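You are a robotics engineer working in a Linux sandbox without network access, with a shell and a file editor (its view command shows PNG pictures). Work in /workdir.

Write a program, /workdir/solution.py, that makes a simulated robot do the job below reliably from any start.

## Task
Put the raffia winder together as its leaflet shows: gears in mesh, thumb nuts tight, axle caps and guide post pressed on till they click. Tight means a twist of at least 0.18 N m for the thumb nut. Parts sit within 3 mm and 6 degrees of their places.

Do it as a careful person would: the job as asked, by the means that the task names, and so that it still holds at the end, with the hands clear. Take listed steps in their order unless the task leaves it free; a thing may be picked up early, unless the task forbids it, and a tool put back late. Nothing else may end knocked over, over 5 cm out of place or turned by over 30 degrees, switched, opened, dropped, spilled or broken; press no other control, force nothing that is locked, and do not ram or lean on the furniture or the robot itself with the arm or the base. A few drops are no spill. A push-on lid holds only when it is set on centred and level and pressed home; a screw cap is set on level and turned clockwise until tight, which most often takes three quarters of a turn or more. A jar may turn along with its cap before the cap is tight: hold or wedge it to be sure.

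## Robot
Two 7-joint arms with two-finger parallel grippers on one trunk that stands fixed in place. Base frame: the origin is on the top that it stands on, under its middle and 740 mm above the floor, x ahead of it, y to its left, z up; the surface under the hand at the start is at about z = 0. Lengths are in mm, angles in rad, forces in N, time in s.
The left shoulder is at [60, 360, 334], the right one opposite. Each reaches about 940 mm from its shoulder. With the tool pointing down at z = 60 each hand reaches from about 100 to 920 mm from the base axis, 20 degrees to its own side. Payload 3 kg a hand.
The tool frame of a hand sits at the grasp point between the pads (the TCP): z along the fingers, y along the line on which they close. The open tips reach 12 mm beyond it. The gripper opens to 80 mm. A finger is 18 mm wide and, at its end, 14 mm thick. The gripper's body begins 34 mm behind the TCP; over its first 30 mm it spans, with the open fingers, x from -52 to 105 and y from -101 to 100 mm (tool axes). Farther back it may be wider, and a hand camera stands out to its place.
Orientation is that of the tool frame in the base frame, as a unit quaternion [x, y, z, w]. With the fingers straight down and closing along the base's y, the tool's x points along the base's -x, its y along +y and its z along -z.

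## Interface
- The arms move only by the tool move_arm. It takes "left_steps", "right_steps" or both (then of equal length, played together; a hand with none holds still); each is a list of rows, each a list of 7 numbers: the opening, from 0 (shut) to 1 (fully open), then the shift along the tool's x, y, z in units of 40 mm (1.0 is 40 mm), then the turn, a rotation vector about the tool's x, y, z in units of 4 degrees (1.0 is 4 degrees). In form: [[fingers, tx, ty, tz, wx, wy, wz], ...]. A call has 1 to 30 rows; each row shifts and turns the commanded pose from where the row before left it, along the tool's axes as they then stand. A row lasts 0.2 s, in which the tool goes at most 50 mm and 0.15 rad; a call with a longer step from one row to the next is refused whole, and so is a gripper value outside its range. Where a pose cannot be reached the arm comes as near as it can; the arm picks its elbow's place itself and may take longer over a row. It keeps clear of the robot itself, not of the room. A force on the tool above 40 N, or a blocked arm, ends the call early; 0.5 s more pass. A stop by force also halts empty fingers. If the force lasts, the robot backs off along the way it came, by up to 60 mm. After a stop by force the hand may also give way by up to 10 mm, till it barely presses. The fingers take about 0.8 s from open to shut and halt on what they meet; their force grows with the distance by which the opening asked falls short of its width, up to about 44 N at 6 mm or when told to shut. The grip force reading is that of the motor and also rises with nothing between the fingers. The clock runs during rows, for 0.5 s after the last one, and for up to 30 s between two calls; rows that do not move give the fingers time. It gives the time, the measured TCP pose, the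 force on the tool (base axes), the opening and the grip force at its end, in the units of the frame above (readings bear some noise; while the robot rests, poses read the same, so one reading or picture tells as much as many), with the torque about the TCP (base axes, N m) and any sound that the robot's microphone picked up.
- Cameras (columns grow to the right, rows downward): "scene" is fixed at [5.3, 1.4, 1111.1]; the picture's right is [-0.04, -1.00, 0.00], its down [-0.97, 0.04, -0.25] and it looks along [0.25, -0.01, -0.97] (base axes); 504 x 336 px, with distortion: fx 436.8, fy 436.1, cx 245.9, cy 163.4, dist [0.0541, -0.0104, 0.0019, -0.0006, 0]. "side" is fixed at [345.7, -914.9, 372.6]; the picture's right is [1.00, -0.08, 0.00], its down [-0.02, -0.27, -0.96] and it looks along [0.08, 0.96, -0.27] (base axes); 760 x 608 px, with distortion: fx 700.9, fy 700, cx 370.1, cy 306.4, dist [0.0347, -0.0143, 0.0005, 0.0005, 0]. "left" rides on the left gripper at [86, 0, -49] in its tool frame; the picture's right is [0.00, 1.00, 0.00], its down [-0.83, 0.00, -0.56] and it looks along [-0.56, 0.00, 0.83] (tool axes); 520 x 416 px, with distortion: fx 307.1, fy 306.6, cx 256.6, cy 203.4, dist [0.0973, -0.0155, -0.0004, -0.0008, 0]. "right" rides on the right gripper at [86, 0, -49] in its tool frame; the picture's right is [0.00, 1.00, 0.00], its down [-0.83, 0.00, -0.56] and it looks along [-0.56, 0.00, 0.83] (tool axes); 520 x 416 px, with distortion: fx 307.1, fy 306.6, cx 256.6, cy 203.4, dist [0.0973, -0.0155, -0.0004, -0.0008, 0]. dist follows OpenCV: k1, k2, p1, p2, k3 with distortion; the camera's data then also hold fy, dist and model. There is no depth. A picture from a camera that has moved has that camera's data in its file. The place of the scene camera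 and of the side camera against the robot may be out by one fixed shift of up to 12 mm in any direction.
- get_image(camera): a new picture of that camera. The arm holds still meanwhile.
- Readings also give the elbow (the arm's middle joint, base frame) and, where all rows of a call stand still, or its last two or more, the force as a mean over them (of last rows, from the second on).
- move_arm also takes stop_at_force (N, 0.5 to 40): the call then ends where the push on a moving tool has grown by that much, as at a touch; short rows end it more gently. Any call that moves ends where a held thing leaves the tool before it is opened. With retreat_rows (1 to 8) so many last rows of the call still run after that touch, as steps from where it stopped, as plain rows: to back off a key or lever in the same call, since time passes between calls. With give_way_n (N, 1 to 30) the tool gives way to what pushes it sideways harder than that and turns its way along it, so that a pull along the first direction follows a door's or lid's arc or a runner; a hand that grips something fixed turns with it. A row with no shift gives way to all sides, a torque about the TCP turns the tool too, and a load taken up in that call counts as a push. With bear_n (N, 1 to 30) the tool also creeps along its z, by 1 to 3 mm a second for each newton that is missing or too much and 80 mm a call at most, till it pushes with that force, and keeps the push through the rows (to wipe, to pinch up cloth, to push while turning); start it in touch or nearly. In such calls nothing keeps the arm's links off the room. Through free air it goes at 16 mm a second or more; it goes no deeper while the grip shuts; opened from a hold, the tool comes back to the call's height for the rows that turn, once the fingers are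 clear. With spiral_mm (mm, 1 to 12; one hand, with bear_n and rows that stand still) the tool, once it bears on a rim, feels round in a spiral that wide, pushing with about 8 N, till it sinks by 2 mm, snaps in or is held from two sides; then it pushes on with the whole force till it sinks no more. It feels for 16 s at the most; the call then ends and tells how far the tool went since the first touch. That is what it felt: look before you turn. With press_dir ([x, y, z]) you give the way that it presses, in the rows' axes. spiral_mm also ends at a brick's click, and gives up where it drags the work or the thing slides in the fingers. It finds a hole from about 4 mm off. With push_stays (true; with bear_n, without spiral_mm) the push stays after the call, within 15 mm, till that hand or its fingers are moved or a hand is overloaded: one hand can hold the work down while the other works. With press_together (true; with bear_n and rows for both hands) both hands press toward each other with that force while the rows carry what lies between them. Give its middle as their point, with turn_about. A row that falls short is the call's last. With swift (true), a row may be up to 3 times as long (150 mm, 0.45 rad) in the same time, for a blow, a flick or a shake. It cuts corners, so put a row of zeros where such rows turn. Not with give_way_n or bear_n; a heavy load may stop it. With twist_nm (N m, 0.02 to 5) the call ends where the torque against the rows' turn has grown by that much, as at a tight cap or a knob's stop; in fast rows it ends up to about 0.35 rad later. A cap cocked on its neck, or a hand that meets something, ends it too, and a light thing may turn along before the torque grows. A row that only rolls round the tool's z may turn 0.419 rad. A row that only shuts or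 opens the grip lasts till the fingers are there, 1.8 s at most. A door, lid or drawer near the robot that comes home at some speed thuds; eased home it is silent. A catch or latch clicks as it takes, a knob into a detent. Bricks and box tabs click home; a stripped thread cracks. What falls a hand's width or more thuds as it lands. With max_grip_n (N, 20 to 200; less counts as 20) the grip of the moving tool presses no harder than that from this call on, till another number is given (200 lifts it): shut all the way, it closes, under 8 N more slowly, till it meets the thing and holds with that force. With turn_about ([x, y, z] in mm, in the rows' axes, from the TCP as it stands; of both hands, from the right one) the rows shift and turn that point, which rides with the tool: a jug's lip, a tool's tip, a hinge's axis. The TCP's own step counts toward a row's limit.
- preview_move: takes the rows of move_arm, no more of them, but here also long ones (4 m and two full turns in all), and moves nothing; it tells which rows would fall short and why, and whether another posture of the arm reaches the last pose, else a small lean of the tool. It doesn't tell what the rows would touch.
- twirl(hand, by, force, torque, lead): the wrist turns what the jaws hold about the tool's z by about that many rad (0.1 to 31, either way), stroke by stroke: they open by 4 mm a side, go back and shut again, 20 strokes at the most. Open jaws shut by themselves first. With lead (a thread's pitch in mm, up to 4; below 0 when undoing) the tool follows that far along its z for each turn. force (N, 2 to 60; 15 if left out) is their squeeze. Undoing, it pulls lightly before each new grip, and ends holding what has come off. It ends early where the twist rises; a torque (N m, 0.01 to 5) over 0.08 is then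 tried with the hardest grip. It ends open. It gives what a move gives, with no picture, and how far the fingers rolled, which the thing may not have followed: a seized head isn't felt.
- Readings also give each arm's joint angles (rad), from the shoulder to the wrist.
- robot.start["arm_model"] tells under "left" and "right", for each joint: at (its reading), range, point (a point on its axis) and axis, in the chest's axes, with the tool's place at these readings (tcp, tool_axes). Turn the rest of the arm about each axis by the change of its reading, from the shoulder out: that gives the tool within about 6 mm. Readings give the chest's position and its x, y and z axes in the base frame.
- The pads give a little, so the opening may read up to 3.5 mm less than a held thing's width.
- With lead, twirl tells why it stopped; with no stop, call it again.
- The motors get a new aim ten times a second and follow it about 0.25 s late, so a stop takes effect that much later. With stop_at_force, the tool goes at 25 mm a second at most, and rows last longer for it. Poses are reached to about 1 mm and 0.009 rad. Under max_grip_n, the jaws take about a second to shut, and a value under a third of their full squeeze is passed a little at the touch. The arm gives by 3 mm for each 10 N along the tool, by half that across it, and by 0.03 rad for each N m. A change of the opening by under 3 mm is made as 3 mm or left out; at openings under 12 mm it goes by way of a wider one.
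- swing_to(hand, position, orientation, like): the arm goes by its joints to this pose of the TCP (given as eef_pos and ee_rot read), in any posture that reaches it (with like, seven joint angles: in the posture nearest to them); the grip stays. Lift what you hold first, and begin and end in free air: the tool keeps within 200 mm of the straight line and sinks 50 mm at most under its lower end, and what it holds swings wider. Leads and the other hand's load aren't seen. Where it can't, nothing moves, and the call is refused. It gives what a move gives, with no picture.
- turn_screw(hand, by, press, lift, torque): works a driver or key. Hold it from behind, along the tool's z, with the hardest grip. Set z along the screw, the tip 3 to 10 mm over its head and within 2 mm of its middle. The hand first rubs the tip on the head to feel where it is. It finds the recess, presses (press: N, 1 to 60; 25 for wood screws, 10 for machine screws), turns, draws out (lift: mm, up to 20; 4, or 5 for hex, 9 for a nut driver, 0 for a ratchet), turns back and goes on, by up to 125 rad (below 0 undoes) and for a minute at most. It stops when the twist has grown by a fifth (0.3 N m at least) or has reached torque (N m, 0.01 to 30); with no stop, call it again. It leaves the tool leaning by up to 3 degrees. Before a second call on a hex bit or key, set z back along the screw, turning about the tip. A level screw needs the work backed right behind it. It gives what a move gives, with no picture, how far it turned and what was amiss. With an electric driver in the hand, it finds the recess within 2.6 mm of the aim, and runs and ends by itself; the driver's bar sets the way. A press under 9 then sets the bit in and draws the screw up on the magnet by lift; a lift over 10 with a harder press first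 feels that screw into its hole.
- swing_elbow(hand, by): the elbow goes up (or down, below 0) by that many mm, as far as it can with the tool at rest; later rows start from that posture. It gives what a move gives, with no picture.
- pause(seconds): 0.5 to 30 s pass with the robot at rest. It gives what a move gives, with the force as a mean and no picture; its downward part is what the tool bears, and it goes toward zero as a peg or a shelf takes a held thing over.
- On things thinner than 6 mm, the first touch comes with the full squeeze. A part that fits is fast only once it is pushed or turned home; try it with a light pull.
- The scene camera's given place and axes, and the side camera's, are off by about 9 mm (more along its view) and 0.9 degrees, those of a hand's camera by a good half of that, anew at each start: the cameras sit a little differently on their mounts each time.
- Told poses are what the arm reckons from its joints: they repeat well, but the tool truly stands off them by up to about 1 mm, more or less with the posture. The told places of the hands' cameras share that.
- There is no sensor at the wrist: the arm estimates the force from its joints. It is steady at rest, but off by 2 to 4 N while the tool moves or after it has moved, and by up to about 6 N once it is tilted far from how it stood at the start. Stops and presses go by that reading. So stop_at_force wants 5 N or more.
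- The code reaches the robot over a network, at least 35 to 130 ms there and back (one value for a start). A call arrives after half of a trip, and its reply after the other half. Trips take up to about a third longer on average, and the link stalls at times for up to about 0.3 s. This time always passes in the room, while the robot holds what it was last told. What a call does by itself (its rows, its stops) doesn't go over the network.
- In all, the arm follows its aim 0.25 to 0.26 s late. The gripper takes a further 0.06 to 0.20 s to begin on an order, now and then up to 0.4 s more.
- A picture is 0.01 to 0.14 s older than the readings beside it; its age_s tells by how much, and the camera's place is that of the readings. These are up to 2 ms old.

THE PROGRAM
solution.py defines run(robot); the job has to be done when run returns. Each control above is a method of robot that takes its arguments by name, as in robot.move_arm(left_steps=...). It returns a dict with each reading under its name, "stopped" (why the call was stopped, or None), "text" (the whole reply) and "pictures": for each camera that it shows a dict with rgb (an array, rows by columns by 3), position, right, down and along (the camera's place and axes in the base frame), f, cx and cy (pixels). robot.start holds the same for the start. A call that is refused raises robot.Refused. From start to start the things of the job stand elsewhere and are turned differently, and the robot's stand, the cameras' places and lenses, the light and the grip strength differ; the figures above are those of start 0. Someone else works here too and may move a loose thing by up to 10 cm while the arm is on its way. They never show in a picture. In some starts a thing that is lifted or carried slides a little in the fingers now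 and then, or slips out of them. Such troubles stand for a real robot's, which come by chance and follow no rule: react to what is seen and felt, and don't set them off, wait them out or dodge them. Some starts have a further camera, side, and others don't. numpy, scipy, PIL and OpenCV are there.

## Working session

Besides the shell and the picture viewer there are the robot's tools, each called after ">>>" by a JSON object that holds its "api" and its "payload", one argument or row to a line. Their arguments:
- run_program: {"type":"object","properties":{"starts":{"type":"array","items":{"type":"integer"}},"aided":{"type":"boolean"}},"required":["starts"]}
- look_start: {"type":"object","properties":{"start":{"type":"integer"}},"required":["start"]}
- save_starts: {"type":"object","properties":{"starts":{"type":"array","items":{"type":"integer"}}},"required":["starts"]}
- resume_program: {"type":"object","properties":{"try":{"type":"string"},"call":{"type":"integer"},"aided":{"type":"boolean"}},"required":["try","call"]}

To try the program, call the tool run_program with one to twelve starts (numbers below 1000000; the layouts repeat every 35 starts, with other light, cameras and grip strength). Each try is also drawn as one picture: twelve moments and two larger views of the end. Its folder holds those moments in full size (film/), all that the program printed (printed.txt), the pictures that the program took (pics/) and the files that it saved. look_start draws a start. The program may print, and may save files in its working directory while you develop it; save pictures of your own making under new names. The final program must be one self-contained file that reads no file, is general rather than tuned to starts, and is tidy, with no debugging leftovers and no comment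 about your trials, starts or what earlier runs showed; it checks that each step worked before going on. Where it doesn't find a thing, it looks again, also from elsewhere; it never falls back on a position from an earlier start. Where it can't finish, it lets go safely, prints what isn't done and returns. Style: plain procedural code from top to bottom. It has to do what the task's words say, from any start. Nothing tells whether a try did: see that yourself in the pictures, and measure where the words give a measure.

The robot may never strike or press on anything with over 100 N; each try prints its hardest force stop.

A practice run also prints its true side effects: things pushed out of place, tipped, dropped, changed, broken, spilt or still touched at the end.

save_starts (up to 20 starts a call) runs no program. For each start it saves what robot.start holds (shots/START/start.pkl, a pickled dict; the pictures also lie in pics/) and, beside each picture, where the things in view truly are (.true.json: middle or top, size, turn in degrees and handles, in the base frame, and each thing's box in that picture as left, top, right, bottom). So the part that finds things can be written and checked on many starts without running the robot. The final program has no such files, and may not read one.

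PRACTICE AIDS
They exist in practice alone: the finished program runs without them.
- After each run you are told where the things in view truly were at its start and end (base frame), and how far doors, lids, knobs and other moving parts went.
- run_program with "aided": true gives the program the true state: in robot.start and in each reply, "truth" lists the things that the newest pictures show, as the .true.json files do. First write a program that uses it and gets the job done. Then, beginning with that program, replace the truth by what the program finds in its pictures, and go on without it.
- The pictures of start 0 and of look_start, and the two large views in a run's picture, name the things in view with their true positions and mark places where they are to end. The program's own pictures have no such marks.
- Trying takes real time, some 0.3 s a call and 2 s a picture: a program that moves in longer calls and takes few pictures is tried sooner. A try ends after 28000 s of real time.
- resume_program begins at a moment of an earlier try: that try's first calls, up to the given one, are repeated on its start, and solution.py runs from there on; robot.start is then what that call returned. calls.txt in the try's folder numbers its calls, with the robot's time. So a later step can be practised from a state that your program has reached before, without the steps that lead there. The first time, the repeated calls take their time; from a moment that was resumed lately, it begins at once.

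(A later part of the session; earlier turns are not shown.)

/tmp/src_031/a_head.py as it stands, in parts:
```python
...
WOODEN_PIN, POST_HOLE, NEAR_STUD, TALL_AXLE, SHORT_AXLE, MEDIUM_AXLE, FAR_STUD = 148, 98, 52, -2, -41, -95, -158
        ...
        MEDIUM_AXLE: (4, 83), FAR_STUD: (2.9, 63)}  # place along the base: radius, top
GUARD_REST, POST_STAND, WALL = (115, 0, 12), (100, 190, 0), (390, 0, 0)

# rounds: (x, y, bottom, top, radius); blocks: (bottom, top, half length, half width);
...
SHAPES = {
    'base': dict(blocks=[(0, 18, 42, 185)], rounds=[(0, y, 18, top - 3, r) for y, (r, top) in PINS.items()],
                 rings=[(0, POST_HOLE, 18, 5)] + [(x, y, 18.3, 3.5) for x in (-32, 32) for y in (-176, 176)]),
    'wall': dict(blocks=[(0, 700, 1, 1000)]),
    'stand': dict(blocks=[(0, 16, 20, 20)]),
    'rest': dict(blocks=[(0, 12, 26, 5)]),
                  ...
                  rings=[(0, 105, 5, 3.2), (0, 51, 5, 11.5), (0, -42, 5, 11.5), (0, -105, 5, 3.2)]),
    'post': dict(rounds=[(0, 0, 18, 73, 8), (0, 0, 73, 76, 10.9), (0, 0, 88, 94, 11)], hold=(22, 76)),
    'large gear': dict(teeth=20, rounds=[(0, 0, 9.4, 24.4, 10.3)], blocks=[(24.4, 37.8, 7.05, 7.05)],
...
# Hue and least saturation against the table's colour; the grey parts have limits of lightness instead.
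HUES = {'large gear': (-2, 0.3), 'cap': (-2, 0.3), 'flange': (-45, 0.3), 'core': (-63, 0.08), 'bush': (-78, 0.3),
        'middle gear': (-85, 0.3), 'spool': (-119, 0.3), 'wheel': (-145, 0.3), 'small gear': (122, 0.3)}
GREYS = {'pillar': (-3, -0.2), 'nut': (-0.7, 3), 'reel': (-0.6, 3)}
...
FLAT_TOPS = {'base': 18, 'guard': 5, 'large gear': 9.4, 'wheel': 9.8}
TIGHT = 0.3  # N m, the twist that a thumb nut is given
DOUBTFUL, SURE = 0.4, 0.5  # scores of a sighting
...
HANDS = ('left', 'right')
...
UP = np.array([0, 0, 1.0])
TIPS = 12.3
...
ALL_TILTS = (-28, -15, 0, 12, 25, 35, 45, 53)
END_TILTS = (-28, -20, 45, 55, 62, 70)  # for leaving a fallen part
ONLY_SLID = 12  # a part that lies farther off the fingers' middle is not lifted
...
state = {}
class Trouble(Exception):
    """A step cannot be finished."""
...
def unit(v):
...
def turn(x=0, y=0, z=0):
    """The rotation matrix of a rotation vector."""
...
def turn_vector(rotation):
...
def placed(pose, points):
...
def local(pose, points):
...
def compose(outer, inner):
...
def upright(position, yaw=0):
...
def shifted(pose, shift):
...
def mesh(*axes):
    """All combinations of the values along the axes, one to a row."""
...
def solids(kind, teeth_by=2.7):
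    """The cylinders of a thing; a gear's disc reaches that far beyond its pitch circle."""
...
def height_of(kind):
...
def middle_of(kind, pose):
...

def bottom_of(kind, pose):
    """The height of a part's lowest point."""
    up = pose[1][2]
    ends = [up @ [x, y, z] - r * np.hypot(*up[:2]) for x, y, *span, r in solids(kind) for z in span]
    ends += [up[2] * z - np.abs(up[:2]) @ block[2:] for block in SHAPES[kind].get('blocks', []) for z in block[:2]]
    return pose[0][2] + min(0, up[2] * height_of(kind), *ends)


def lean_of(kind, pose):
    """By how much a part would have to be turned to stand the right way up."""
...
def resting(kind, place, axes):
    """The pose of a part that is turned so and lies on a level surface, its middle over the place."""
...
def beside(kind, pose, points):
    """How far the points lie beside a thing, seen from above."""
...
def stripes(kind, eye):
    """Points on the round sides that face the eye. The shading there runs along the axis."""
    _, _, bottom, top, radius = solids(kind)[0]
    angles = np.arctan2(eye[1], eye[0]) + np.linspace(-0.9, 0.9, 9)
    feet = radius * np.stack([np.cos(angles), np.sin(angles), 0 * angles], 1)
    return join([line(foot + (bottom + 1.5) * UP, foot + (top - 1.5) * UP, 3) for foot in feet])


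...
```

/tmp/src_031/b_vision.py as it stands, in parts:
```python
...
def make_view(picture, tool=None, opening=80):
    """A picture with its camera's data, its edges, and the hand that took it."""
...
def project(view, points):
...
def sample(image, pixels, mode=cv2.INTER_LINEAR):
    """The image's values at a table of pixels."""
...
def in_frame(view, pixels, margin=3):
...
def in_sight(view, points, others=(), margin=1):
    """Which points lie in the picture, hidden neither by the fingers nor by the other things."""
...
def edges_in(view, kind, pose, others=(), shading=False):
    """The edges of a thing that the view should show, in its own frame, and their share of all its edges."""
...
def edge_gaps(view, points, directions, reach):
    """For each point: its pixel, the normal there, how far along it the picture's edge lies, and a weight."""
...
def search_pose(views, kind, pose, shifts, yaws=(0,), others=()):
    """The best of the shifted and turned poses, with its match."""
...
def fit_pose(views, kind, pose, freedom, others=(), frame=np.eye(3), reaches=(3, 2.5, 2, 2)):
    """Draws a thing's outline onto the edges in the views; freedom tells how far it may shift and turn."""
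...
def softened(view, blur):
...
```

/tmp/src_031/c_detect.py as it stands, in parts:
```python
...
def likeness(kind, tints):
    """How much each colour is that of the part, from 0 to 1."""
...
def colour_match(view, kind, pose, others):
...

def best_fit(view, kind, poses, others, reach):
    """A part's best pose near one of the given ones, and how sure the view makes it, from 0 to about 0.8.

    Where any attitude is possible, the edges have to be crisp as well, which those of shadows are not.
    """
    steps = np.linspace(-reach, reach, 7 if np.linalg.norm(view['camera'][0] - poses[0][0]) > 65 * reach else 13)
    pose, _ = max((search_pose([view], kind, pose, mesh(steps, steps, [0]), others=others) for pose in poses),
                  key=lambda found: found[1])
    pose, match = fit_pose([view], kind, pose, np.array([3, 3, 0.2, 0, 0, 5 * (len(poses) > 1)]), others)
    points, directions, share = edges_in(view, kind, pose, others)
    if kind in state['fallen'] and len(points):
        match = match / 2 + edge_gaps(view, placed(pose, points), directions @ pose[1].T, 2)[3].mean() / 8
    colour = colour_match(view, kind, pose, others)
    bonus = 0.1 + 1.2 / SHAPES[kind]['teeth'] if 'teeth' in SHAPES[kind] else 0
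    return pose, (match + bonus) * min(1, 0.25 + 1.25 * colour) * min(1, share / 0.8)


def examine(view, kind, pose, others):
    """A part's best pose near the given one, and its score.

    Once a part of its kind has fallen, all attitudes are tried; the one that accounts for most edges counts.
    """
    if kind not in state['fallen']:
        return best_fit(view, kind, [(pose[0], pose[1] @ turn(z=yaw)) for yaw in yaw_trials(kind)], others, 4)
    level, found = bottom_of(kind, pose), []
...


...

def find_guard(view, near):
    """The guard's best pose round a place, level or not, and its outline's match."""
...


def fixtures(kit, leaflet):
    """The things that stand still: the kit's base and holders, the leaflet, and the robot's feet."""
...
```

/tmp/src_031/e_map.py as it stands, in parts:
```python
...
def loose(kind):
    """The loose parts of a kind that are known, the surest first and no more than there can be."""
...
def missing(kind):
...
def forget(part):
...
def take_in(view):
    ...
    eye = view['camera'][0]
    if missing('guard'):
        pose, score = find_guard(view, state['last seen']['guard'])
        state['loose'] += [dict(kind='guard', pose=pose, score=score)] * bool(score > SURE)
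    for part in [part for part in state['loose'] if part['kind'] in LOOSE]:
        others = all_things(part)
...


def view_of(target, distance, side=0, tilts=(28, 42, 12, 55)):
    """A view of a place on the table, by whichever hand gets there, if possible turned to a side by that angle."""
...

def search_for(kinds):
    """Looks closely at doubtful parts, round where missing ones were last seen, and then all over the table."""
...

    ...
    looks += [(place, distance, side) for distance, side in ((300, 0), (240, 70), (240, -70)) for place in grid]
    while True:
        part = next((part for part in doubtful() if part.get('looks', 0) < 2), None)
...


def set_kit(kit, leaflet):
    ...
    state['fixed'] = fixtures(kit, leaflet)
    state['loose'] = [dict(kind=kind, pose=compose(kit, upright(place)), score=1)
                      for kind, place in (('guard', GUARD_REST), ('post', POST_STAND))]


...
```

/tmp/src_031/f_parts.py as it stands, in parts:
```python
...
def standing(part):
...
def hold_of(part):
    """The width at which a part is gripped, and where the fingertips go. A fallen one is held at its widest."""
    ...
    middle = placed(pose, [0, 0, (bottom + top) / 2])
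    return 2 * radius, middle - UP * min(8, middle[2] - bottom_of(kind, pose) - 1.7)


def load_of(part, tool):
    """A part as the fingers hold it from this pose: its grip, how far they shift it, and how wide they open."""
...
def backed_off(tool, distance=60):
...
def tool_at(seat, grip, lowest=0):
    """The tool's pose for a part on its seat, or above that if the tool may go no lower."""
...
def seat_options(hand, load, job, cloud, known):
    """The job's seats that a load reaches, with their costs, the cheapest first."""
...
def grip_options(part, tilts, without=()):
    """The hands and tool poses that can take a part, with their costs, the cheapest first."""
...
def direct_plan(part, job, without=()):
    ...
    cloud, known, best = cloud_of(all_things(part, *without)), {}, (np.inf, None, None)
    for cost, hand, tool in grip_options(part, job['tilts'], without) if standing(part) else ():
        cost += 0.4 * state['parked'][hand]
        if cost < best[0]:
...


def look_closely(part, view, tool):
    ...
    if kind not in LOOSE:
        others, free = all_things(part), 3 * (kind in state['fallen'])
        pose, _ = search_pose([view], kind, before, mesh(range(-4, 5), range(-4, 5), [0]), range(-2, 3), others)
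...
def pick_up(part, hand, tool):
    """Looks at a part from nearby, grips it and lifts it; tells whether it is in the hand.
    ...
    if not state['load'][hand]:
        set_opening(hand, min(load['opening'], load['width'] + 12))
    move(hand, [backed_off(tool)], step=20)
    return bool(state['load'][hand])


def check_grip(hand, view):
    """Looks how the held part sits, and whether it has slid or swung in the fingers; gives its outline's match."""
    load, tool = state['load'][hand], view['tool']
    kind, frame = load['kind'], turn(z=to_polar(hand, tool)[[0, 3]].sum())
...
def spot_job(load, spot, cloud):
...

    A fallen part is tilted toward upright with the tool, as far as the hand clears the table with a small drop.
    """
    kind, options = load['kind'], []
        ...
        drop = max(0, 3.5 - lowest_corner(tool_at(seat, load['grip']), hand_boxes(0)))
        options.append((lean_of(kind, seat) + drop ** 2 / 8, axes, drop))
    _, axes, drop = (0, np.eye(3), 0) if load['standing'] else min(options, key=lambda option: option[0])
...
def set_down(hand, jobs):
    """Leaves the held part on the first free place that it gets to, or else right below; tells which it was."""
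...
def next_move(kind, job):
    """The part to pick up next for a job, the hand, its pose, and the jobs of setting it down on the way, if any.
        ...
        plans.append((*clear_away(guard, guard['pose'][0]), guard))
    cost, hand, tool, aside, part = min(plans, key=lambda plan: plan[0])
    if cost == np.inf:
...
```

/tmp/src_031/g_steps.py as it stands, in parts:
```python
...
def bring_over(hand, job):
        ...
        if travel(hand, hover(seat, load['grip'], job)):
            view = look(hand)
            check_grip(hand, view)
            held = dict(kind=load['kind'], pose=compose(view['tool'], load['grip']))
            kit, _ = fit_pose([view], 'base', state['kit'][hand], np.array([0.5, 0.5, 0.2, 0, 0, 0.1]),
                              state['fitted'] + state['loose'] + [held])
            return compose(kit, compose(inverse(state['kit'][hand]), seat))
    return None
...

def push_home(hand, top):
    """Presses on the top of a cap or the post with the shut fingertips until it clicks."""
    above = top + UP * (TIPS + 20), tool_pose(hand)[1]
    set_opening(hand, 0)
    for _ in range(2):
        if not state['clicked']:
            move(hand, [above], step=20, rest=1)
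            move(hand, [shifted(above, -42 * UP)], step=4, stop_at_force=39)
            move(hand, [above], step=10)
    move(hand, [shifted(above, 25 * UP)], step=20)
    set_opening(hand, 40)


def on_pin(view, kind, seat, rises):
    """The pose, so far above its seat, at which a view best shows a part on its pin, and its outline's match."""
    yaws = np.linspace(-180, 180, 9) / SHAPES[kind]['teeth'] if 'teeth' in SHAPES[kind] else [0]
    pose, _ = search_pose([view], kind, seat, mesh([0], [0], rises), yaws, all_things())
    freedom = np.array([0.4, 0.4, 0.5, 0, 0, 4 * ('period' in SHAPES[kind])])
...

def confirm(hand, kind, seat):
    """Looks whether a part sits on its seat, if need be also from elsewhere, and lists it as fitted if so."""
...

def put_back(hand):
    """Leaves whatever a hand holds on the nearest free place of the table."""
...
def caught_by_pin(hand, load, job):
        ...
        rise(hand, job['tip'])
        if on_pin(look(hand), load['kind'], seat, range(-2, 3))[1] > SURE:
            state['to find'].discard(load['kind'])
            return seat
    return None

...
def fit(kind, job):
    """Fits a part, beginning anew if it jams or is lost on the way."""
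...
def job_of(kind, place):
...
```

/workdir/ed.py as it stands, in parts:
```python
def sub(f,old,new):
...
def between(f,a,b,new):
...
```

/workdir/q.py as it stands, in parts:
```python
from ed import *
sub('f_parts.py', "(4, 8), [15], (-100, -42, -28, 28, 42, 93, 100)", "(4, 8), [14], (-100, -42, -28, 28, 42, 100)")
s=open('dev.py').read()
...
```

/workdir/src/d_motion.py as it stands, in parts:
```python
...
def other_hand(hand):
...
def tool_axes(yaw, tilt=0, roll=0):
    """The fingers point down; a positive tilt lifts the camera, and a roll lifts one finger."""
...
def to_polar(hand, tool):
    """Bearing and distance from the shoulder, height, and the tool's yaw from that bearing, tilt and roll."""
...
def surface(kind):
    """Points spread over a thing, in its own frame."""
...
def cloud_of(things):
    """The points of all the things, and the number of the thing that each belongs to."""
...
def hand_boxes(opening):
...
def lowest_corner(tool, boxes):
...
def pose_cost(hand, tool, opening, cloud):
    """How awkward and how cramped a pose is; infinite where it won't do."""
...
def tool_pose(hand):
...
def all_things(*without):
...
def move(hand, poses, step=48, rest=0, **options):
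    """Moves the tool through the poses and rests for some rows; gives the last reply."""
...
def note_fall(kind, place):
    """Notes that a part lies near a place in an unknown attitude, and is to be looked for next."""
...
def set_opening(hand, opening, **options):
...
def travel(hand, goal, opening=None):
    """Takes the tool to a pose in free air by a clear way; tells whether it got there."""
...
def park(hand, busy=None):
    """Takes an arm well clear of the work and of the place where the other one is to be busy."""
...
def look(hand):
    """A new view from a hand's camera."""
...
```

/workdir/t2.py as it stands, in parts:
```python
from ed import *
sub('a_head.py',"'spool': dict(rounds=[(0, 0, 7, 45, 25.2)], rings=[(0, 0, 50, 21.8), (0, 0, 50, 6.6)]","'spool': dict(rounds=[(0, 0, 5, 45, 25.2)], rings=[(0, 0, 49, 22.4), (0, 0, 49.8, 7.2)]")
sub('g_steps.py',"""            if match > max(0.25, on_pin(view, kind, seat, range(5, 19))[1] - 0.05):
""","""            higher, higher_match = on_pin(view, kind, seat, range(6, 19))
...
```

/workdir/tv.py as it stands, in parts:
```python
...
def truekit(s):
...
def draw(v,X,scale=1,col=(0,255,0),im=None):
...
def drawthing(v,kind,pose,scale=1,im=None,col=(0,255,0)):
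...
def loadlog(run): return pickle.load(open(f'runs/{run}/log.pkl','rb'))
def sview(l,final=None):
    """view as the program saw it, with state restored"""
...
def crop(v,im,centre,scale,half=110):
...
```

View /tmp/a.png

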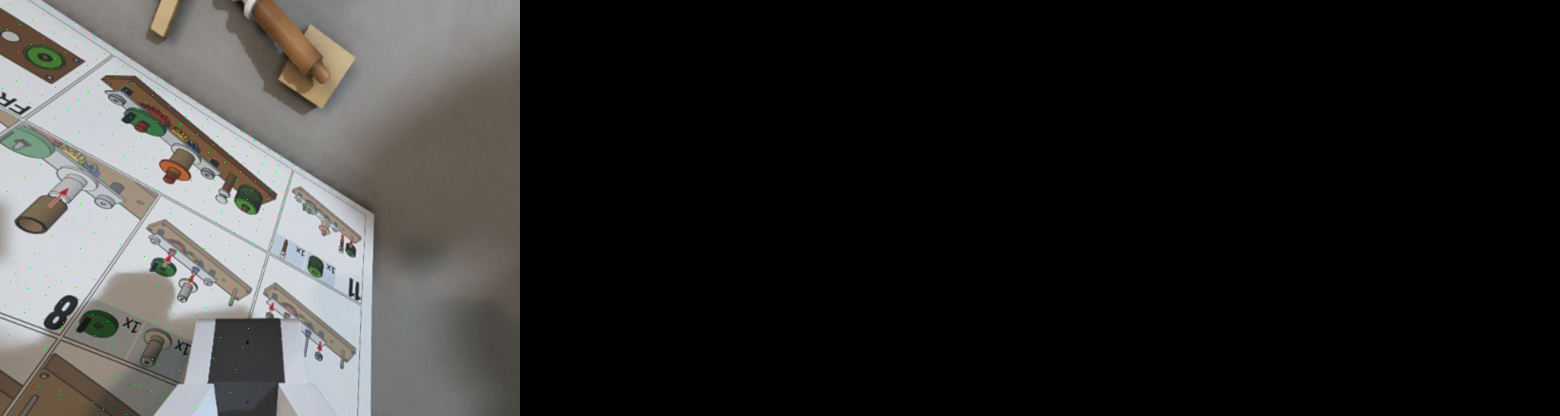

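```bash
cd /workdir && export OMP_NUM_THREADS=1 OPENBLAS_NUM_THREADS=1 PYTHONPATH=.:$PYTHONPATH; ls shots/3/pics; cat > /tmp/t3.py <<'E'
from tv import *
ims=[]
for s in (3,1,2,4,5,6,8,9):
    p=pickle.load(open(f'shots/{s}/start.pkl','rb'))['pictures']
    if 'side' in p and len(ims)<1:
        v=make_view(p['side']); v['rgb']=p['side']['rgb']; kit=truekit(s); print(s,kit[0])
        im=draw(v,placed(compose(kit,upright(WALL)),mesh([0],range(-700,701,20),[0,300])),1.3,(255,0,0))
        im=draw(v,placed(compose(kit,upright([168,0,0])),surface('leaflet'))[::3],1.3,im=im); ims.append(im)
L=loadlog('031_start3')
for l in L[-19:]:
    v=sview(l); W=placed(compose(state['kit']['right'],upright(WALL)),mesh([0],range(-700,701,10),[0]))
    W=W[(local(v['camera'],W)[:,2]>20)&in_frame(v,project(v,W))]
    if len(W)>15 and len(ims)<3: ims.append(draw(v,W,1.5,(255,0,0)))
h=max(i.shape[0] for i in ims)
cv2.imwrite('/tmp/a.png',cv2.resize(np.hstack([np.pad(i,((0,h-i.shape[0]),(0,0),(0,0))) for i in ims]),None,fx=.7,fy=.7,interpolation=cv2.INTER_AREA)[...,::-1])
E
python /tmp/t3.py
```

```text
000_left.json
000_left.png
000_left.true.json
000_right.json
000_right.png
000_right.true.json
000_scene.json
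000_scene.png
000_scene.true.json
000_side.json
000_side.png
000_side.true.json
3 [ 385. -235.    0.]
```

View /tmp/a.png

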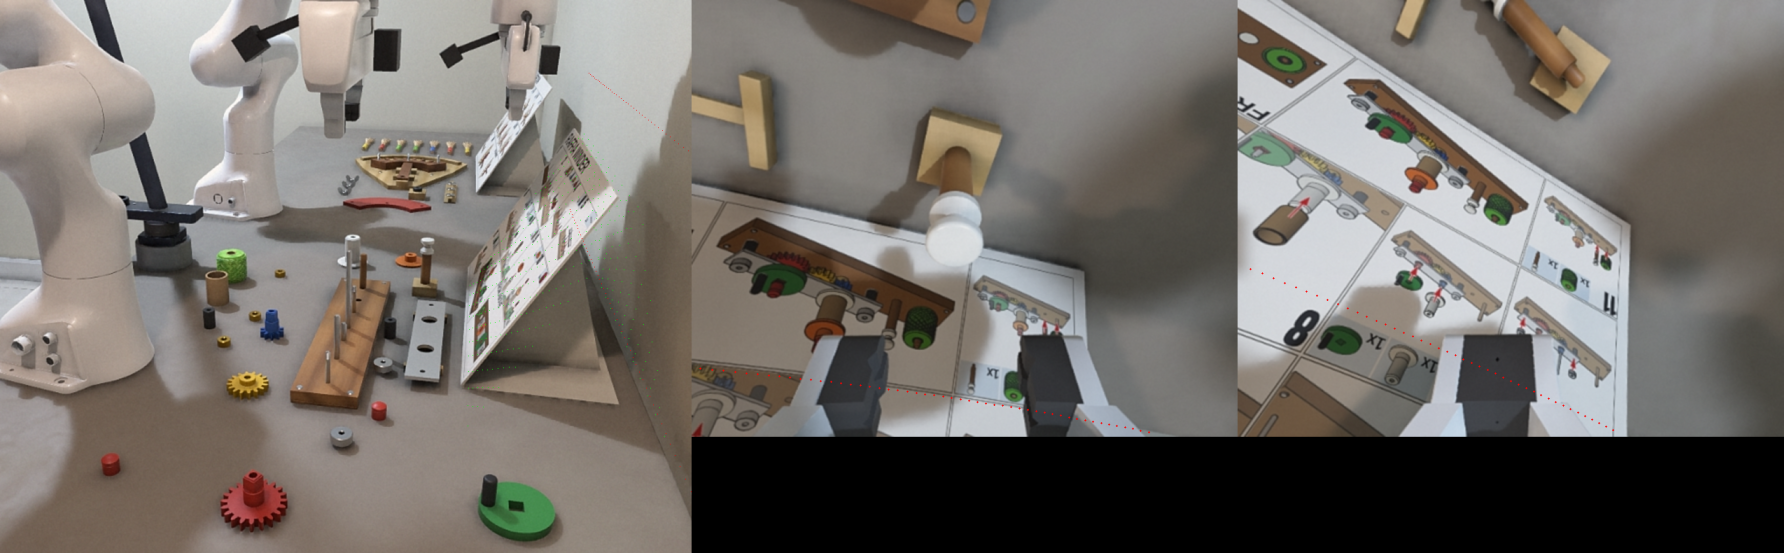

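```bash
cd /workdir && export OMP_NUM_THREADS=1 OPENBLAS_NUM_THREADS=1 PYTHONPATH=.:$PYTHONPATH; cat > /tmp/e.py <<'E'
from ed import *
sub('a_head.py',"""    'post': dict(rounds=[(0, 0, 18, 73, 8), (0, 0, 73, 76, 10.9), (0, 0, 88, 94, 11)], hold=(22, 76)),""",
"""    'post': dict(rounds=[(0, 0, 18, 73, 8), (0, 0, 73, 76, 10.9), (0, 0, 88, 94, 11), (0, 0, 3, 18, 4.5)],
                 hold=(22, 76)),""")
between('c_detect.py','def find_guard','def fixtures','''def find_long(views, kind, near, others):
    """The best pose of the fallen guard or post round a place, level or not, and its outline's match."""
    blurred, shifts = softened(views[0], 2), mesh(range(-130, 131, 5), range(-130, 131, 5), [0])
    flat, found = turn(y=90 * (kind == 'post')), []
    freedom, reaches = np.array([9, 9, 25, 12, 12, 3]), (9, 9, 7, 7, 5, 5, 4, 3, 2, 2)
    for level, yaws in itertools.product((5, 45), np.arange(0, 360, 4).reshape(10, -1)):
        poses = [resting(kind, near + level * UP, turn(z=yaw) @ flat) for yaw in yaws]
        pose, _ = max((search_pose([blurred], kind, pose, shifts) for pose in poses), key=lambda fit: fit[1])
        pose, _ = fit_pose(views[:1], kind, pose, freedom, reaches=reaches)
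        pose, _ = search_pose(views, kind, pose, np.outer(range(-20, 21), unit(pose[0] - blurred['camera'][0])))
        found.append(fit_pose(views, kind, pose, freedom, others, reaches=reaches[2:]))
    return max(found, key=lambda fit: fit[1])


''')
E
python /tmp/e.py; cat > /tmp/t3.py <<'E'
from tv import *
L=loadlog('031_start3'); V=[sview(l) for l in L[-18:]]; near=state['last seen']['post']
for i,v in enumerate(V): print(i,v['camera'][0],in_sight(v,near[None],all_things()),end=' ')
for idx in ([0],[1],[2],[0,1,2],[0,3,4,5]):
    t0=time.time(); p,m=find_long([V[i] for i in idx],'post',near,all_things()); print(idx,p[0],placed(p,[0,0,94]),round(m,2),round(time.time()-t0))
ims=[]
for v in V[:6]:
    c=middle_of('post',p); ims.append(cv2.resize(crop(v,drawthing(v,'post',p,4),c,4,70),(500,500)))
cv2.imwrite('/tmp/a.png',np.vstack([np.hstack(ims[:3]),np.hstack(ims[3:])])[...,::-1])
E
python /tmp/t3.py
```

```text
0 [465.53 -56.63 227.41] [False] 1 [470.14 -28.85 227.7 ] [False] 2 [493.46 -65.33 228.  ] [False] 3 [511.55 -79.44 268.16] [False] 4 [334.68 -46.17 286.52] [False] 5 [ 499.76 -256.57  268.88] [False] 6 [ 328.55 -243.44  288.71] [False] 7 [504.52 218.75 279.4 ] [False] 8 [333.96 199.61 295.71] [False] 9 [115.54 -53.77 286.61] [False] 10 [ 142.88 -198.03  286.85] [False] 11 [ 500.8  -425.24  268.25] [False] 12 [ 327.95 -434.68  287.02] [False] 13 [119.41 209.01 295.77] [False] 14 [ 153.04 -476.47  285.45] [False] 15 [ 513.04 -601.54  267.17] [False] 16 [ 336.93 -632.42  289.2 ] [False] 17 [ 122.5  -627.25  287.62] [False] [0] [490.71 -31.91  24.46] [ 469.81 -122.27    9.13] 0.46 15
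[1] [490.78 -34.7   20.41] [ 469.41 -124.95    5.1 ] 0.47 14
[2] [652.62  17.33   5.85] [563.2   18.49 -23.11] 0.41 14
[0, 1, 2] [ 536.4  -158.27   46.07] [ 610.25 -100.42   52.09] 0.44 16
[0, 3, 4, 5] [489.83 -32.24  32.77] [ 469.43 -121.24   10.43] 0.4 14
```

View /tmp/a.png

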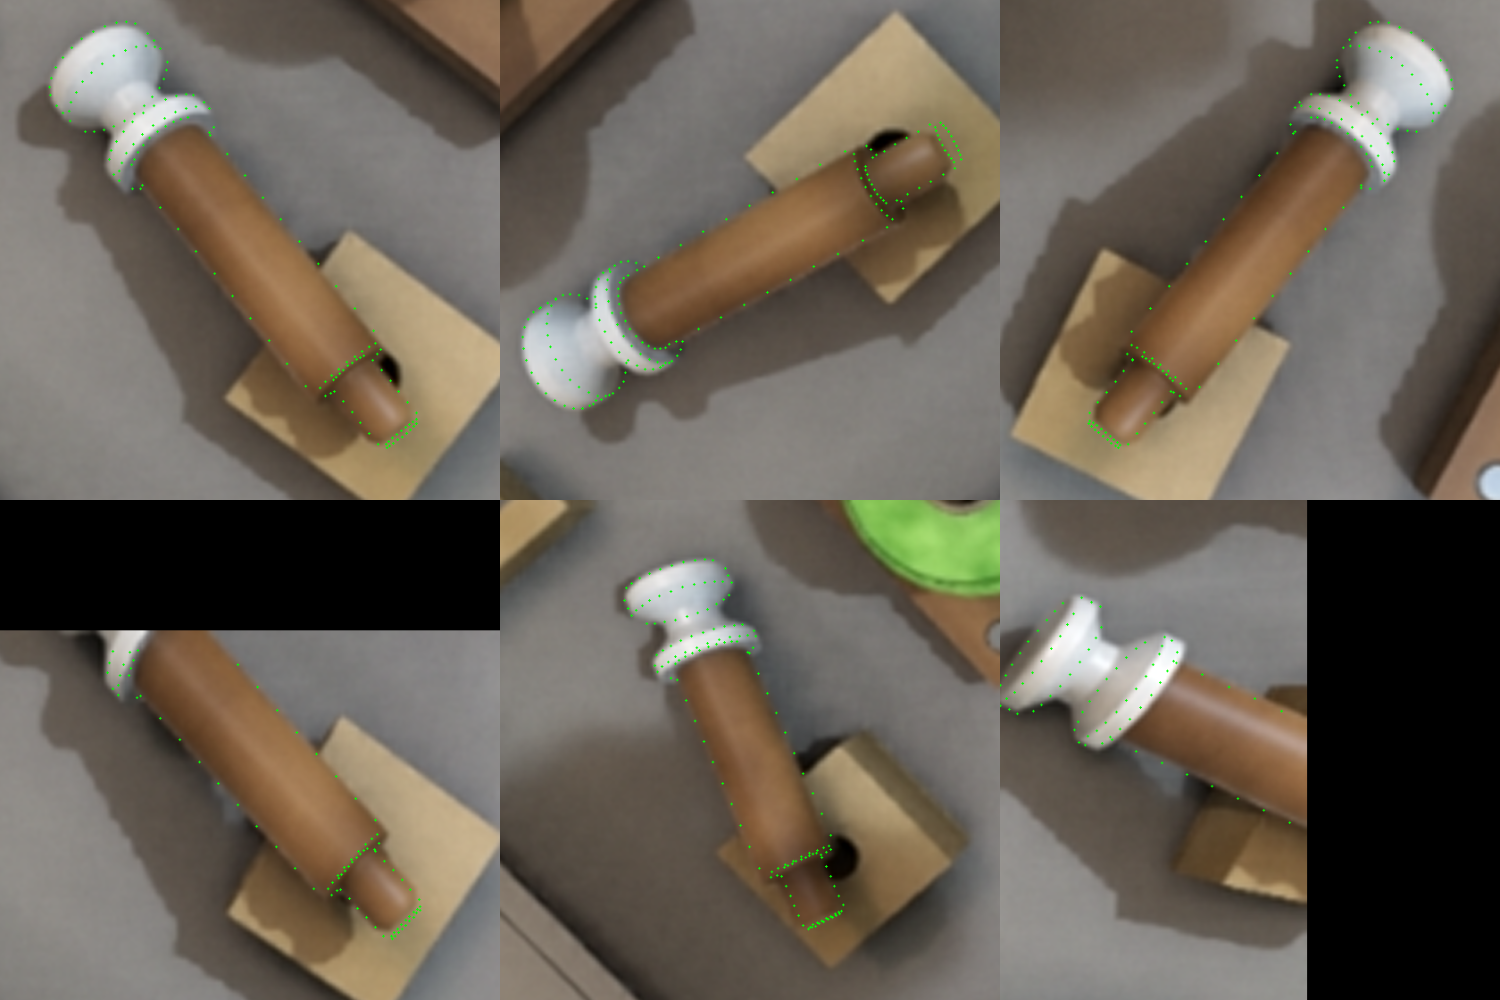

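```bash
cd /workdir && export OMP_NUM_THREADS=1 OPENBLAS_NUM_THREADS=1 PYTHONPATH=.:$PYTHONPATH; cat > /tmp/t3.py <<'E'
from tv import *
L=loadlog('031_start3'); V=[sview(l) for l in L[-18:]][:6]; V=[V[i] for i in (0,1,2,4,5)]
a,b=np.array([489.83,-32.24,32.77]),np.array([469.43,-121.24,10.43]); z=unit(b-a); x=unit(np.cross(UP,z)); p=(a,np.array([x,np.cross(z,x),z]).T)
P=np.array([18,72,8, 73,76,10.9, 89.5,92,11, 2,4.6])
def setm(P): SHAPES['post']['rounds']=[(0,0,*P[0:3]),(0,0,*P[3:6]),(0,0,*P[6:9]),(0,0,P[9],P[0],P[10])]
def sc(p): return search_pose(V,'post',p,np.zeros((1,3)))[1]
for it in range(4):
    setm(P); p,m=fit_pose(V,'post',p,np.array([3,3,3,3,3,3])); print(P,round(m,2),p[0],placed(p,[0,0,94]))
    for i in range(1,len(P)):
        c=[]
        for d in (0,-.3,.3,-.8,.8,-1.5,1.5):
            Q=P.copy();Q[i]+=d;setm(Q);c.append((sc(p),Q))
        P=max(c,key=lambda c:c[0])[1]
setm(P)
for v in V:
    t=lambda q: sample(v['tints'],project(v,placed(p,q))[None])[0].mean(0)
    s,h=t([[0,0,z] for z in (30,40,50,60)]),t([[0,0,z] for z in (75,86,88,90)])
    print('shaft hue',np.degrees(np.arctan2(s[1],s[0])).round(),np.hypot(*s[:2]).round(2),'head',h)
E
python /tmp/t3.py
```

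```text
[18.  72.   8.  73.  76.  10.9 89.5 92.  11.   2.   4.6] 0.38 [489.79 -32.12  34.35] [ 469.48 -121.11   11.89]
[18.  72.   7.7 72.2 76.3  9.4 91.  93.5 11.   3.5  3.8] 0.47 [489.71 -32.31  34.71] [ 469.42 -121.25   12.07]
[18.  71.7  7.7 72.2 76.6  9.1 92.5 93.2 10.7  3.8  3.8] 0.51 [489.75 -32.29  34.22] [ 469.33 -121.51   12.83]
[18.  71.7  7.7 72.2 76.6  8.3 93.3 93.2  9.9  3.8  3.8] 0.55 [489.89 -32.28  33.66] [ 469.18 -121.7    13.39]
shaft hue -51.0 0.39 head [-0.03  0.03  0.32]
shaft hue -52.0 0.43 head [ 0.03 -0.03  0.22]
shaft hue -50.0 0.39 head [-0.03  0.04  0.31]
shaft hue -50.0 0.4 head [-0.04  0.03  0.43]
shaft hue -49.0 0.46 head [-0.01  0.01  0.38]
```

```bash
cd /workdir && export OMP_NUM_THREADS=1 OPENBLAS_NUM_THREADS=1 PYTHONPATH=.:$PYTHONPATH; cat > /tmp/e.py <<'E'
from ed import *
sub('a_head.py',"[(0, 0, 18, 73, 8), (0, 0, 73, 76, 10.9), (0, 0, 88, 94, 11), (0, 0, 3, 18, 4.5)]","[(0, 0, 18, 72, 7.9), (0, 0, 73, 76.3, 10.7), (0, 0, 90.5, 93.5, 11), (0, 0, 3, 18, 4.3)]")
sub('a_head.py',"""HUES = {'large gear': (-2, 0.3), 'cap': (-2, 0.3), 'flange': (-45, 0.3), 'core': (-63, 0.08), 'bush': (-78, 0.3),
        'middle gear': (-85, 0.3), 'spool': (-119, 0.3), 'wheel': (-145, 0.3), 'small gear': (122, 0.3)}""",
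"""HUES = {'large gear': (-2, 0.3), 'cap': (-2, 0.3), 'flange': (-45, 0.3), 'post': (-51, 0.15), 'core': (-63, 0.08),
        'bush': (-78, 0.3), 'middle gear': (-85, 0.3), 'spool': (-119, 0.3), 'wheel': (-145, 0.3),
        'small gear': (122, 0.3)}""")
between('c_detect.py','def best_fit','def examine','''def score_of(view, kind, pose, others):
    """How sure a view makes a part's pose, from 0 to about 0.8.

    Where any attitude is possible, the edges have to be crisp as well, which those of shadows are not.
    """
    points, directions, share = edges_in(view, kind, pose, others)
    match = search_pose([view], kind, pose, np.zeros((1, 3)), others=others)[1]
    if kind in state['fallen'] and len(points):
        match = match / 2 + edge_gaps(view, placed(pose, points), directions @ pose[1].T, 2)[3].mean() / 8
    colour = 1 if kind == 'guard' else colour_match(view, kind, pose, others)
    bonus = 0.1 + 1.2 / SHAPES[kind]['teeth'] if 'teeth' in SHAPES[kind] else 0
    return (match + bonus) * min(1, 0.25 + 1.25 * colour) * min(1, share / 0.8)


def best_fit(view, kind, poses, others, reach):
    """A part's best pose near one of the given ones, and its score."""
    steps = np.linspace(-reach, reach, 7 if np.linalg.norm(view['camera'][0] - poses[0][0]) > 65 * reach else 13)
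    pose, _ = max((search_pose([view], kind, pose, mesh(steps, steps, [0]), others=others) for pose in poses),
                  key=lambda found: found[1])
    pose, _ = fit_pose([view], kind, pose, np.array([3, 3, 0.2, 0, 0, 5 * (len(poses) > 1)]), others)
    return pose, score_of(view, kind, pose, others)


''')
between('c_detect.py','def find_long','def fixtures','''def long_hints(view, kind, near):
    """Rough poses of the fallen guard or post round a place. The post needs a wooden shaft and a grey head."""
    blurred, shifts = softened(view, 2), mesh(range(-140, 141, 4), range(-140, 141, 4), [0])
    for level, yaws in itertools.product((5, 45), np.arange(0, 360, 4).reshape(10, -1)):
        found = []
        for yaw in yaws:
            pose, likely = resting(kind, near + level * UP, turn(z=yaw) @ turn(y=90 * (kind == 'post'))), shifts
            if kind == 'post':
                tints = sample(view['tints'], project(view, placed(pose, mesh([0], [0], [30, 60, 88])) + shifts[:, None]))
                colours = likeness('post', tints[:, :2]).mean(1) * likeness('reel', tints[:, 2])
                likely = shifts[colours >= min(0.5, colours.max())]
            found.append(search_pose([blurred], kind, pose, likely))
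        yield max(found, key=lambda fit: fit[1])[0]


def find_long(views, kind, poses, others):
    """The best pose, level or not, and score that several views give the guard or post near one of the poses."""
    freedom, reaches, found = np.array([9, 9, 25, 12, 12, 3]), (9, 9, 7, 7, 5, 5, 4, 3, 2, 2), []
    for pose in poses:
        pose, _ = fit_pose(views[:1], kind, pose, freedom, reaches=reaches)
        along_ray = np.outer(range(-30, 31), unit(middle_of(kind, pose) - views[0]['camera'][0]))
        pose, _ = search_pose([softened(view, 1) for view in views], kind, pose, along_ray, others=others)
        pose, _ = fit_pose(views, kind, pose, freedom, others, reaches=reaches[2:])
        found.append((pose, np.median([score_of(view, kind, pose, others) for view in views])))
    return max(found, key=lambda fit: fit[1])


''')
E
python /tmp/e.py; cat > /tmp/t3.py <<'E'
from tv import *
L=loadlog('031_start3'); V=[sview(l) for l in L[-18:]]; near=state['last seen']['post']
for idx in ([0,1,4],[1,2,4],[2,0,4],[4,0,1]):
    t0=time.time(); W=[V[i] for i in idx]; H=list(long_hints(W[0],'post',near)); t1=time.time()
    F=sorted((find_long(W,'post',[h],all_things()) for h in H),key=lambda f:-f[1])
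    print(idx,round(t1-t0),round(time.time()-t1),*[f'{p[0].round()} {placed(p,[0,0,94]).round()} {m:.2f} |' for p,m in F[:4]])
E
python /tmp/t3.py
```

```text
[0, 1, 4] 4 5 [490. -32.  33.] [ 470. -121.   11.] 0.44 | [490. -32.  33.] [ 470. -122.   11.] 0.43 | [505. -60.  25.] [413. -63.   6.] 0.25 | [411. -77.  -3.] [ 499. -101.   17.] 0.22 |
[1, 2, 4] 4 5 [490. -32.  34.] [ 469. -121.   11.] 0.39 | [490. -32.  33.] [ 469. -122.   12.] 0.37 | [506. -60.  20.] [412. -62.  10.] 0.23 | [ 426. -124.   27.] [418. -31.  25.] 0.17 |
[2, 0, 4] 4 5 [490. -32.  21.] [ 469. -123.   14.] 0.40 | [488. -31.  24.] [ 470. -122.   12.] 0.38 | [410. -71.   7.] [ 498. -102.   16.] 0.23 | [506. -60.  18.] [412. -63.  13.] 0.22 |
[4, 0, 1] 6 4 [493. -33.  19.] [ 468. -123.   15.] 0.39 | [496. -34.  20.] [ 466. -122.   17.] 0.34 | [476. -99.  38.] [472.  -5.  40.] 0.24 | [346. -55.  20.] [434. -58.  54.] 0.20 |
```

```bash
cd /workdir && export OMP_NUM_THREADS=1 OPENBLAS_NUM_THREADS=1 PYTHONPATH=.:$PYTHONPATH; cat > /tmp/e.py <<'E'
from ed import *
sub('a_head.py','''def bottom_of(kind, pose):''','''def half_length(kind, pose):
    """The way from a part's middle to its end."""
    return pose[1][:, 1] * SHAPES[kind]['blocks'][0][3] if kind == 'guard' else pose[1][:, 2] * height_of(kind) / 2


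def bottom_of(kind, pose):''')
between('c_detect.py','def find_long','def fixtures','''def find_long(views, kind, poses, others):
    """The best pose, level or not, and score that several views give the guard or post near one of the poses."""
    freedom, reaches, found = np.array([9, 9, 25, 12, 12, 3]), (9, 9, 7, 7, 5, 5, 4, 3, 2, 2), []
    blurred = [softened(view, 1) for view in views]
    for pose in poses:
        pose, _ = fit_pose(views[:1], kind, pose, freedom, reaches=reaches)
        middle = middle_of(kind, pose)
        ray = unit(middle - views[0]['camera'][0])
        pitches = np.outer(range(-15, 16, 5), unit(np.cross(ray, half_length(kind, pose))))
        trials = [compose((middle, turn(*pitch)), shifted(pose, -middle)) for pitch in pitches]
        pose, _ = max((search_pose(blurred, kind, trial, np.outer(range(-30, 31), ray)) for trial in trials),
                      key=lambda fit: fit[1])
        pose, _ = fit_pose(views, kind, pose, freedom, others, reaches=reaches[4:])
        found.append((pose, np.median([score_of(view, kind, pose, others) for view in views])))
    return max(found, key=lambda fit: fit[1])


''')
sub('e_map.py','''    if missing('guard'):
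        pose, score = find_guard(view, state['last seen']['guard'])
        state['loose'] += [dict(kind='guard', pose=pose, score=score)] * bool(score > SURE)
''','')
between('e_map.py','def search_for','    while True:','''def search_long(kind):
    """Looks from three sides at once for the guard or the post, round where it was last seen."""
    near, home = state['last seen'][kind], compose(state['kit']['right'], upright(HOMES[kind]))
    for place in near + mesh([0, -130], [0, -150, 150], [0]) @ home[1].T:
        views = [view_of(place, 300)] + [view_of(place, 260, side, (0, 12, 28)) for side in (-80, 80)]
        views = [view for view in views if view]
        if views:
            pose, score = find_long(views, kind, [home, *long_hints(views[0], kind, place)], all_things())
            if score > 0.8 * DOUBTFUL:
                state['loose'].append(dict(kind=kind, pose=pose, score=1))
                return


def search_for(kinds):
    """Looks closely at doubtful parts, round where missing ones were last seen, and then all over the table."""
    def doubtful():
        return [part for kind in kinds for part in loose(kind) if part['score'] < SURE]

    if kinds[0] in HOMES:
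        search_long(kinds[0])
        return
    last = [state['last seen'][kind] for kind in kinds if kind in state['last seen']]
    grid = np.vstack([mesh([-260, -30], [-420, -210, 0, 210, 420], [0]), mesh([190], [-400, 400], [0])])
    grid = sorted(placed(state['kit']['right'], grid), key=lambda at: np.linalg.norm(at - last[0]) if last else at[1])
    looks = [(place, 240, side) for place in last for side in (0, -70, 70)]
    looks += [(place, distance, side) for distance, side in ((300, 0), (240, 70), (240, -70)) for place in grid]
''')
sub('a_head.py',"GUARD_REST, POST_STAND, WALL = (115, 0, 12), (100, 190, 0), (390, 0, 0)","GUARD_REST, POST_STAND, WALL = (115, 0, 12), (100, 190, 0), (390, 0, 0)\nHOMES = {'guard': GUARD_REST, 'post': POST_STAND}")
sub('e_map.py','''    state['loose'] = [dict(kind=kind, pose=compose(kit, upright(place)), score=1)
                      for kind, place in (('guard', GUARD_REST), ('post', POST_STAND))]''','''    state['loose'] = [dict(kind=kind, pose=compose(kit, upright(place)), score=1) for kind, place in HOMES.items()]''')
# grips
sub('f_parts.py','''    _, _, bottom, top, radius = solids(kind)[0]
    middle = placed(pose, [0, 0, (bottom + top) / 2])''','''    bottom, top, radius = POST_HEAD if kind == 'post' else solids(kind)[0][2:]
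    middle = placed(pose, [0, 0, (bottom + top) / 2])''')
sub('f_parts.py',"return 2 * radius, middle - UP * min(8, middle[2] - bottom_of(kind, pose) - 1.7)","return 2 * radius, middle - UP * min(8, middle[2] - max(bottom_of(kind, pose), 0) - 1.7)")
sub('a_head.py',"TIGHT = 0.3","POST_HEAD = 73, 93.5, 11\nTIGHT = 0.3")
sub('f_parts.py','''    for cost, hand, tool in grip_options(part, job['tilts'], without) if standing(part) else ():
''','''    tilts = job['tilts'] if standing(part) else ALL_TILTS
    for cost, hand, tool in grip_options(part, tilts, without) if standing(part) or part['kind'] == 'post' else ():
''')
sub('f_parts.py',"others, free = all_things(part), 3 * (kind in state['fallen'])","others, free = all_things(part), kind in state['fallen']")
sub('f_parts.py','''        set_opening(hand, min(load['opening'], load['width'] + 12))
    move(hand, [backed_off(tool)], step=20)
    return bool(state['load'][hand])
''','''        set_opening(hand, min(load['opening'], load['width'] + 12))
        move(hand, [backed_off(tool)], step=20)
        return False
    points = cloud_of(all_things())[0]
    above = points[beside(part['kind'], part['pose'], points) < 3, 2].max(initial=0) - bottom_of(part['kind'], part['pose'])
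    move(hand, [shifted(tool, UP * (above + 15)) if above > 30 else backed_off(tool)], step=20)
    return True
''')
sub('f_parts.py',"        options.append((lean_of(kind, seat) + drop ** 2 / 8, axes, drop))","        options.append((abs(lean_of(kind, seat) - 90 * (kind == 'post')) + drop ** 2 / 8, axes, drop))")
sub('a_head.py',"END_TILTS = (-28, -20, 45, 55, 62, 70)","END_TILTS = (-28, -20, 0, 25, 45, 55, 62, 70)")
sub('f_parts.py',"A fallen part is tilted toward upright with the tool, as far as the hand clears the table with a small drop.","A fallen part is tilted toward upright with the tool, as far as the hand clears the table with a small drop.\n    The post, which cannot stand, is laid flat.")
between('f_parts.py',"    cost, hand, tool, aside, part = min(plans",None,'''    _, hand, tool, aside, part = min(plans, key=lambda plan: plan[0])
    return part if hand else None, hand, tool, aside


def shoves(part):
    """Hands and poses of the shut fingers that push a part along its length to where it can be gripped."""
    kind, pose = part['kind'], part['pose']
    cloud, firm = cloud_of(all_things(part)), cloud_of(state['fixed'] + state['fitted'])[0]
    firm = firm[np.abs(firm[:, 2] - bottom_of(kind, pose) - 14) < 12]
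    for distance, sign in itertools.product(range(30, 271, 30), (1, -1)):
        middle, half = middle_of(kind, pose), sign * half_length(kind, pose)
        way = unit(half * [1, 1, 0])
        ahead, aside, _ = ((firm - middle - half) @ np.array([way, np.cross(UP, way), UP]).T).T
        blocked = (ahead > 0) & (ahead < distance) & (np.abs(aside) < hold_of(part)[0] / 2 - 4)
        if not blocked.any() and grip_options(dict(part, pose=shifted(pose, distance * way)), ALL_TILTS, state['loose']):
            options = []
            for hand, yaw, tilt in itertools.product(HANDS, range(0, 360, 90), (0, -15, 25, 45)):
                axes = tool_axes(np.degrees(np.arctan2(way[1], way[0])) + yaw, tilt)
                start = middle - half - 24 * way, axes
                start = shifted(start, UP * (start[0][2] - 1.2 - lowest_corner(start, hand_boxes(0)[-5:])))
                poses = [shifted(start, along * way) for along in np.linspace(0, distance + 12, 12)]
                options.append((sum(pose_cost(hand, tool, 0, cloud) for tool in poses) + abs(tilt), hand, poses))
            yield from [option[1:] for option in sorted(options, key=lambda option: option[0]) if option[0] < np.inf][:2]


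def shove(part):
    """Pushes a fallen part out of a narrow place; tells whether the fingers have got at it."""
    for hand, poses in shoves(part) if part['kind'] == 'guard' or not standing(part) else ():
        park(other_hand(hand), poses[0][0])
        if travel(hand, backed_off(poses[0]), 0):
            if not move(hand, poses[:1], step=5, rest=1, stop_at_force=10)['stopped']:
                move(hand, poses[-1:], step=5, stop_at_force=12)
            forget(part)
            note_fall(part['kind'], part['pose'][0] + tool_pose(hand)[0] - poses[0][0])
            move(hand, [backed_off(tool_pose(hand))], step=20)
            return True
    return False


def fetch(kind, job):
    """Gets a part into a hand, in a grip that suits its seat; gives the hand."""
    searched, pushes = False, 0
    for _ in range(30):
        while state['to find']:
            searched = state['to find'] == {kind}
            search_for([state['to find'].pop()])
        if not searched and not any(part['score'] > SURE for part in loose(kind)):
            search_for([kind])
        part, hand, tool, aside = next_move(kind, job)
        searched = bool(part) and part['kind'] != kind
        if not part:
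            pushes += 1
            if pushes > 3 or not any(shove(part) for part in loose(kind)):
                raise Trouble(f'the {kind} cannot be gripped' if loose(kind) else f'no {kind} is to be seen')
        elif pick_up(part, hand, tool):
            if not aside:
                return hand
            if not set_down(hand, aside):
                state['no good'].append((hand, tool))
            searched = False
    raise Trouble(f'the {kind} does not stay in the fingers')
''')
between('g_steps.py','def push_home','def on_pin','''def push_home(hand, top):
    """Presses on the top of a cap or the post with the shut fingertips until it clicks."""
    cloud, now = cloud_of(all_things()), tool_pose(hand)[1]
    above = min(((top + UP * (TIPS + 20), tool_axes(yaw)) for yaw in range(0, 360, 15)), key=lambda pose: (
        pose_cost(hand, shifted(pose, -24 * UP), 0, cloud) + np.linalg.norm(turn_vector(now.T @ pose[1])) / 90))
    state['loose'].append(dict(kind='cap', pose=upright(top - height_of('cap') * UP)))
    arrived = travel(hand, above, 0)
    state['loose'].pop()
    for _ in range(2):
        if arrived and not state['clicked']:
            move(hand, [shifted(above, -42 * UP)], step=4, stop_at_force=39)
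            move(hand, [above], step=10, rest=1)
    move(hand, [shifted(tool_pose(hand), 25 * UP)], step=20)
    set_opening(hand, 40)


''')
between('g_steps.py','def confirm','def put_back','''def stuck_on_pin(view, kind, seat):
    """Whether a view shows a part that has stayed above its seat; if so, it is listed as one to be picked up."""
    pose, match = on_pin(view, kind, seat, range(5, 30))
    if match > SURE:
        state['loose'].append(dict(kind=kind, pose=pose, score=match, eye=view['camera'][0]))
        state['to find'].discard(kind)
    return match > SURE


def confirm(hand, kind, seat):
    """Looks whether a part sits on its seat, if need be also from elsewhere, and lists it as fitted if so."""
    views = []
    for side in (None, 0, -80):
        view = look(hand) if side is None else view_of(seat[0], 220, side, (0, -12, 12, 28))
        if view:
            views.append(view)
            pose, match = on_pin(view, kind, seat, range(-2, 3))
            higher, higher_match = on_pin(view, kind, seat, range(6, 19))
            if match > 0.25 and (match > higher_match - 0.1 or higher[0][2] < seat[0][2] + 4):
                state['fitted'].append(dict(kind=kind, pose=pose, score=match))
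                return True
    if not any(stuck_on_pin(view, kind, seat) for view in views):
        note_fall(kind, seat[0])
    return False


''')
sub('g_steps.py','''        if on_pin(look(hand), load['kind'], seat, range(-2, 3))[1] > SURE:
            state['to find'].discard(load['kind'])
            return seat
''','''        view = look(hand)
        if on_pin(view, load['kind'], seat, range(-2, 3))[1] > SURE:
            state['to find'].discard(load['kind'])
            return seat
        stuck_on_pin(view, load['kind'], seat)
''')
E
python /tmp/e.py; sed -i "s/^_wrap('find_guard'.*/_wrap('find_long', lambda r, pre, views, kind, *a: say('find long', len(views), middle_of(kind, r[0]), half_length(kind, r[0]), round(r[1], 2), round(lean_of(kind, r[0])), _err(kind, r[0])))\n_wrap('shove', lambda r, pre, part: say('shove', r, part['kind']))\n_wrap('stuck_on_pin', lambda r, *a: say('stuck', r))/" dev.py
cat > /tmp/t3.py <<'E'
from tv import *
L=loadlog('031_start3'); V=[sview(l) for l in L[-18:]]; near=state['last seen']['post']
for idx in ([2,0,4],[4,0,1]):
    t0=time.time(); W=[V[i] for i in idx]; p,m=find_long(W,'post',long_hints(W[0],'post',near),all_things()); print(p[0],placed(p,[0,0,94]),m,time.time()-t0)
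part=dict(kind='post',pose=p,score=1); state['loose'].append(part); job=job_of('post',POST_HOLE)
t0=time.time(); pa,h,t,aside=next_move('post',job); print(h,to_polar(h,t),aside and len(aside),time.time()-t0)
for c,s in seat_options(h,load_of(part,t),job,cloud_of(all_things(part)),{})[:3]: print(c,to_polar(h,tool_at(s,load_of(part,t)['grip'])))
l=loadlog('031_start29')[-1]; v=sview(l); near=state['last seen']['guard']
t0=time.time(); p,m=find_long([v],'guard',long_hints(v,'guard',near),all_things()); print(p[0],m,time.time()-t0)
part=dict(kind='guard',pose=p,score=1); state['loose'].append(part)
t0=time.time()
for h,P in itertools.islice(shoves(part),4): print(h,P[0][0],P[-1][0],to_polar(h,P[0]),time.time()-t0)
E
python /tmp/t3.py
```

```text
[490.45 -31.55  20.84] [ 469.17 -122.8    13.38] 0.3891384408425643 8.468895435333252
[490.5  -32.53  31.99] [ 469.59 -121.69   10.8 ] 0.4278065887253756 9.865671634674072Traceback (most recent call last):
  File "/tmp/t3.py", line 6, in <module>
    t0=time.time(); pa,h,t,aside=next_move('post',job); print(h,to_polar(h,t),aside and len(aside),time.time()-t0)
                                                                ~~~~~~~~^^^^^
  File "<string>", line 814, in to_polar
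TypeError: 'NoneType' object is not subscriptable
```

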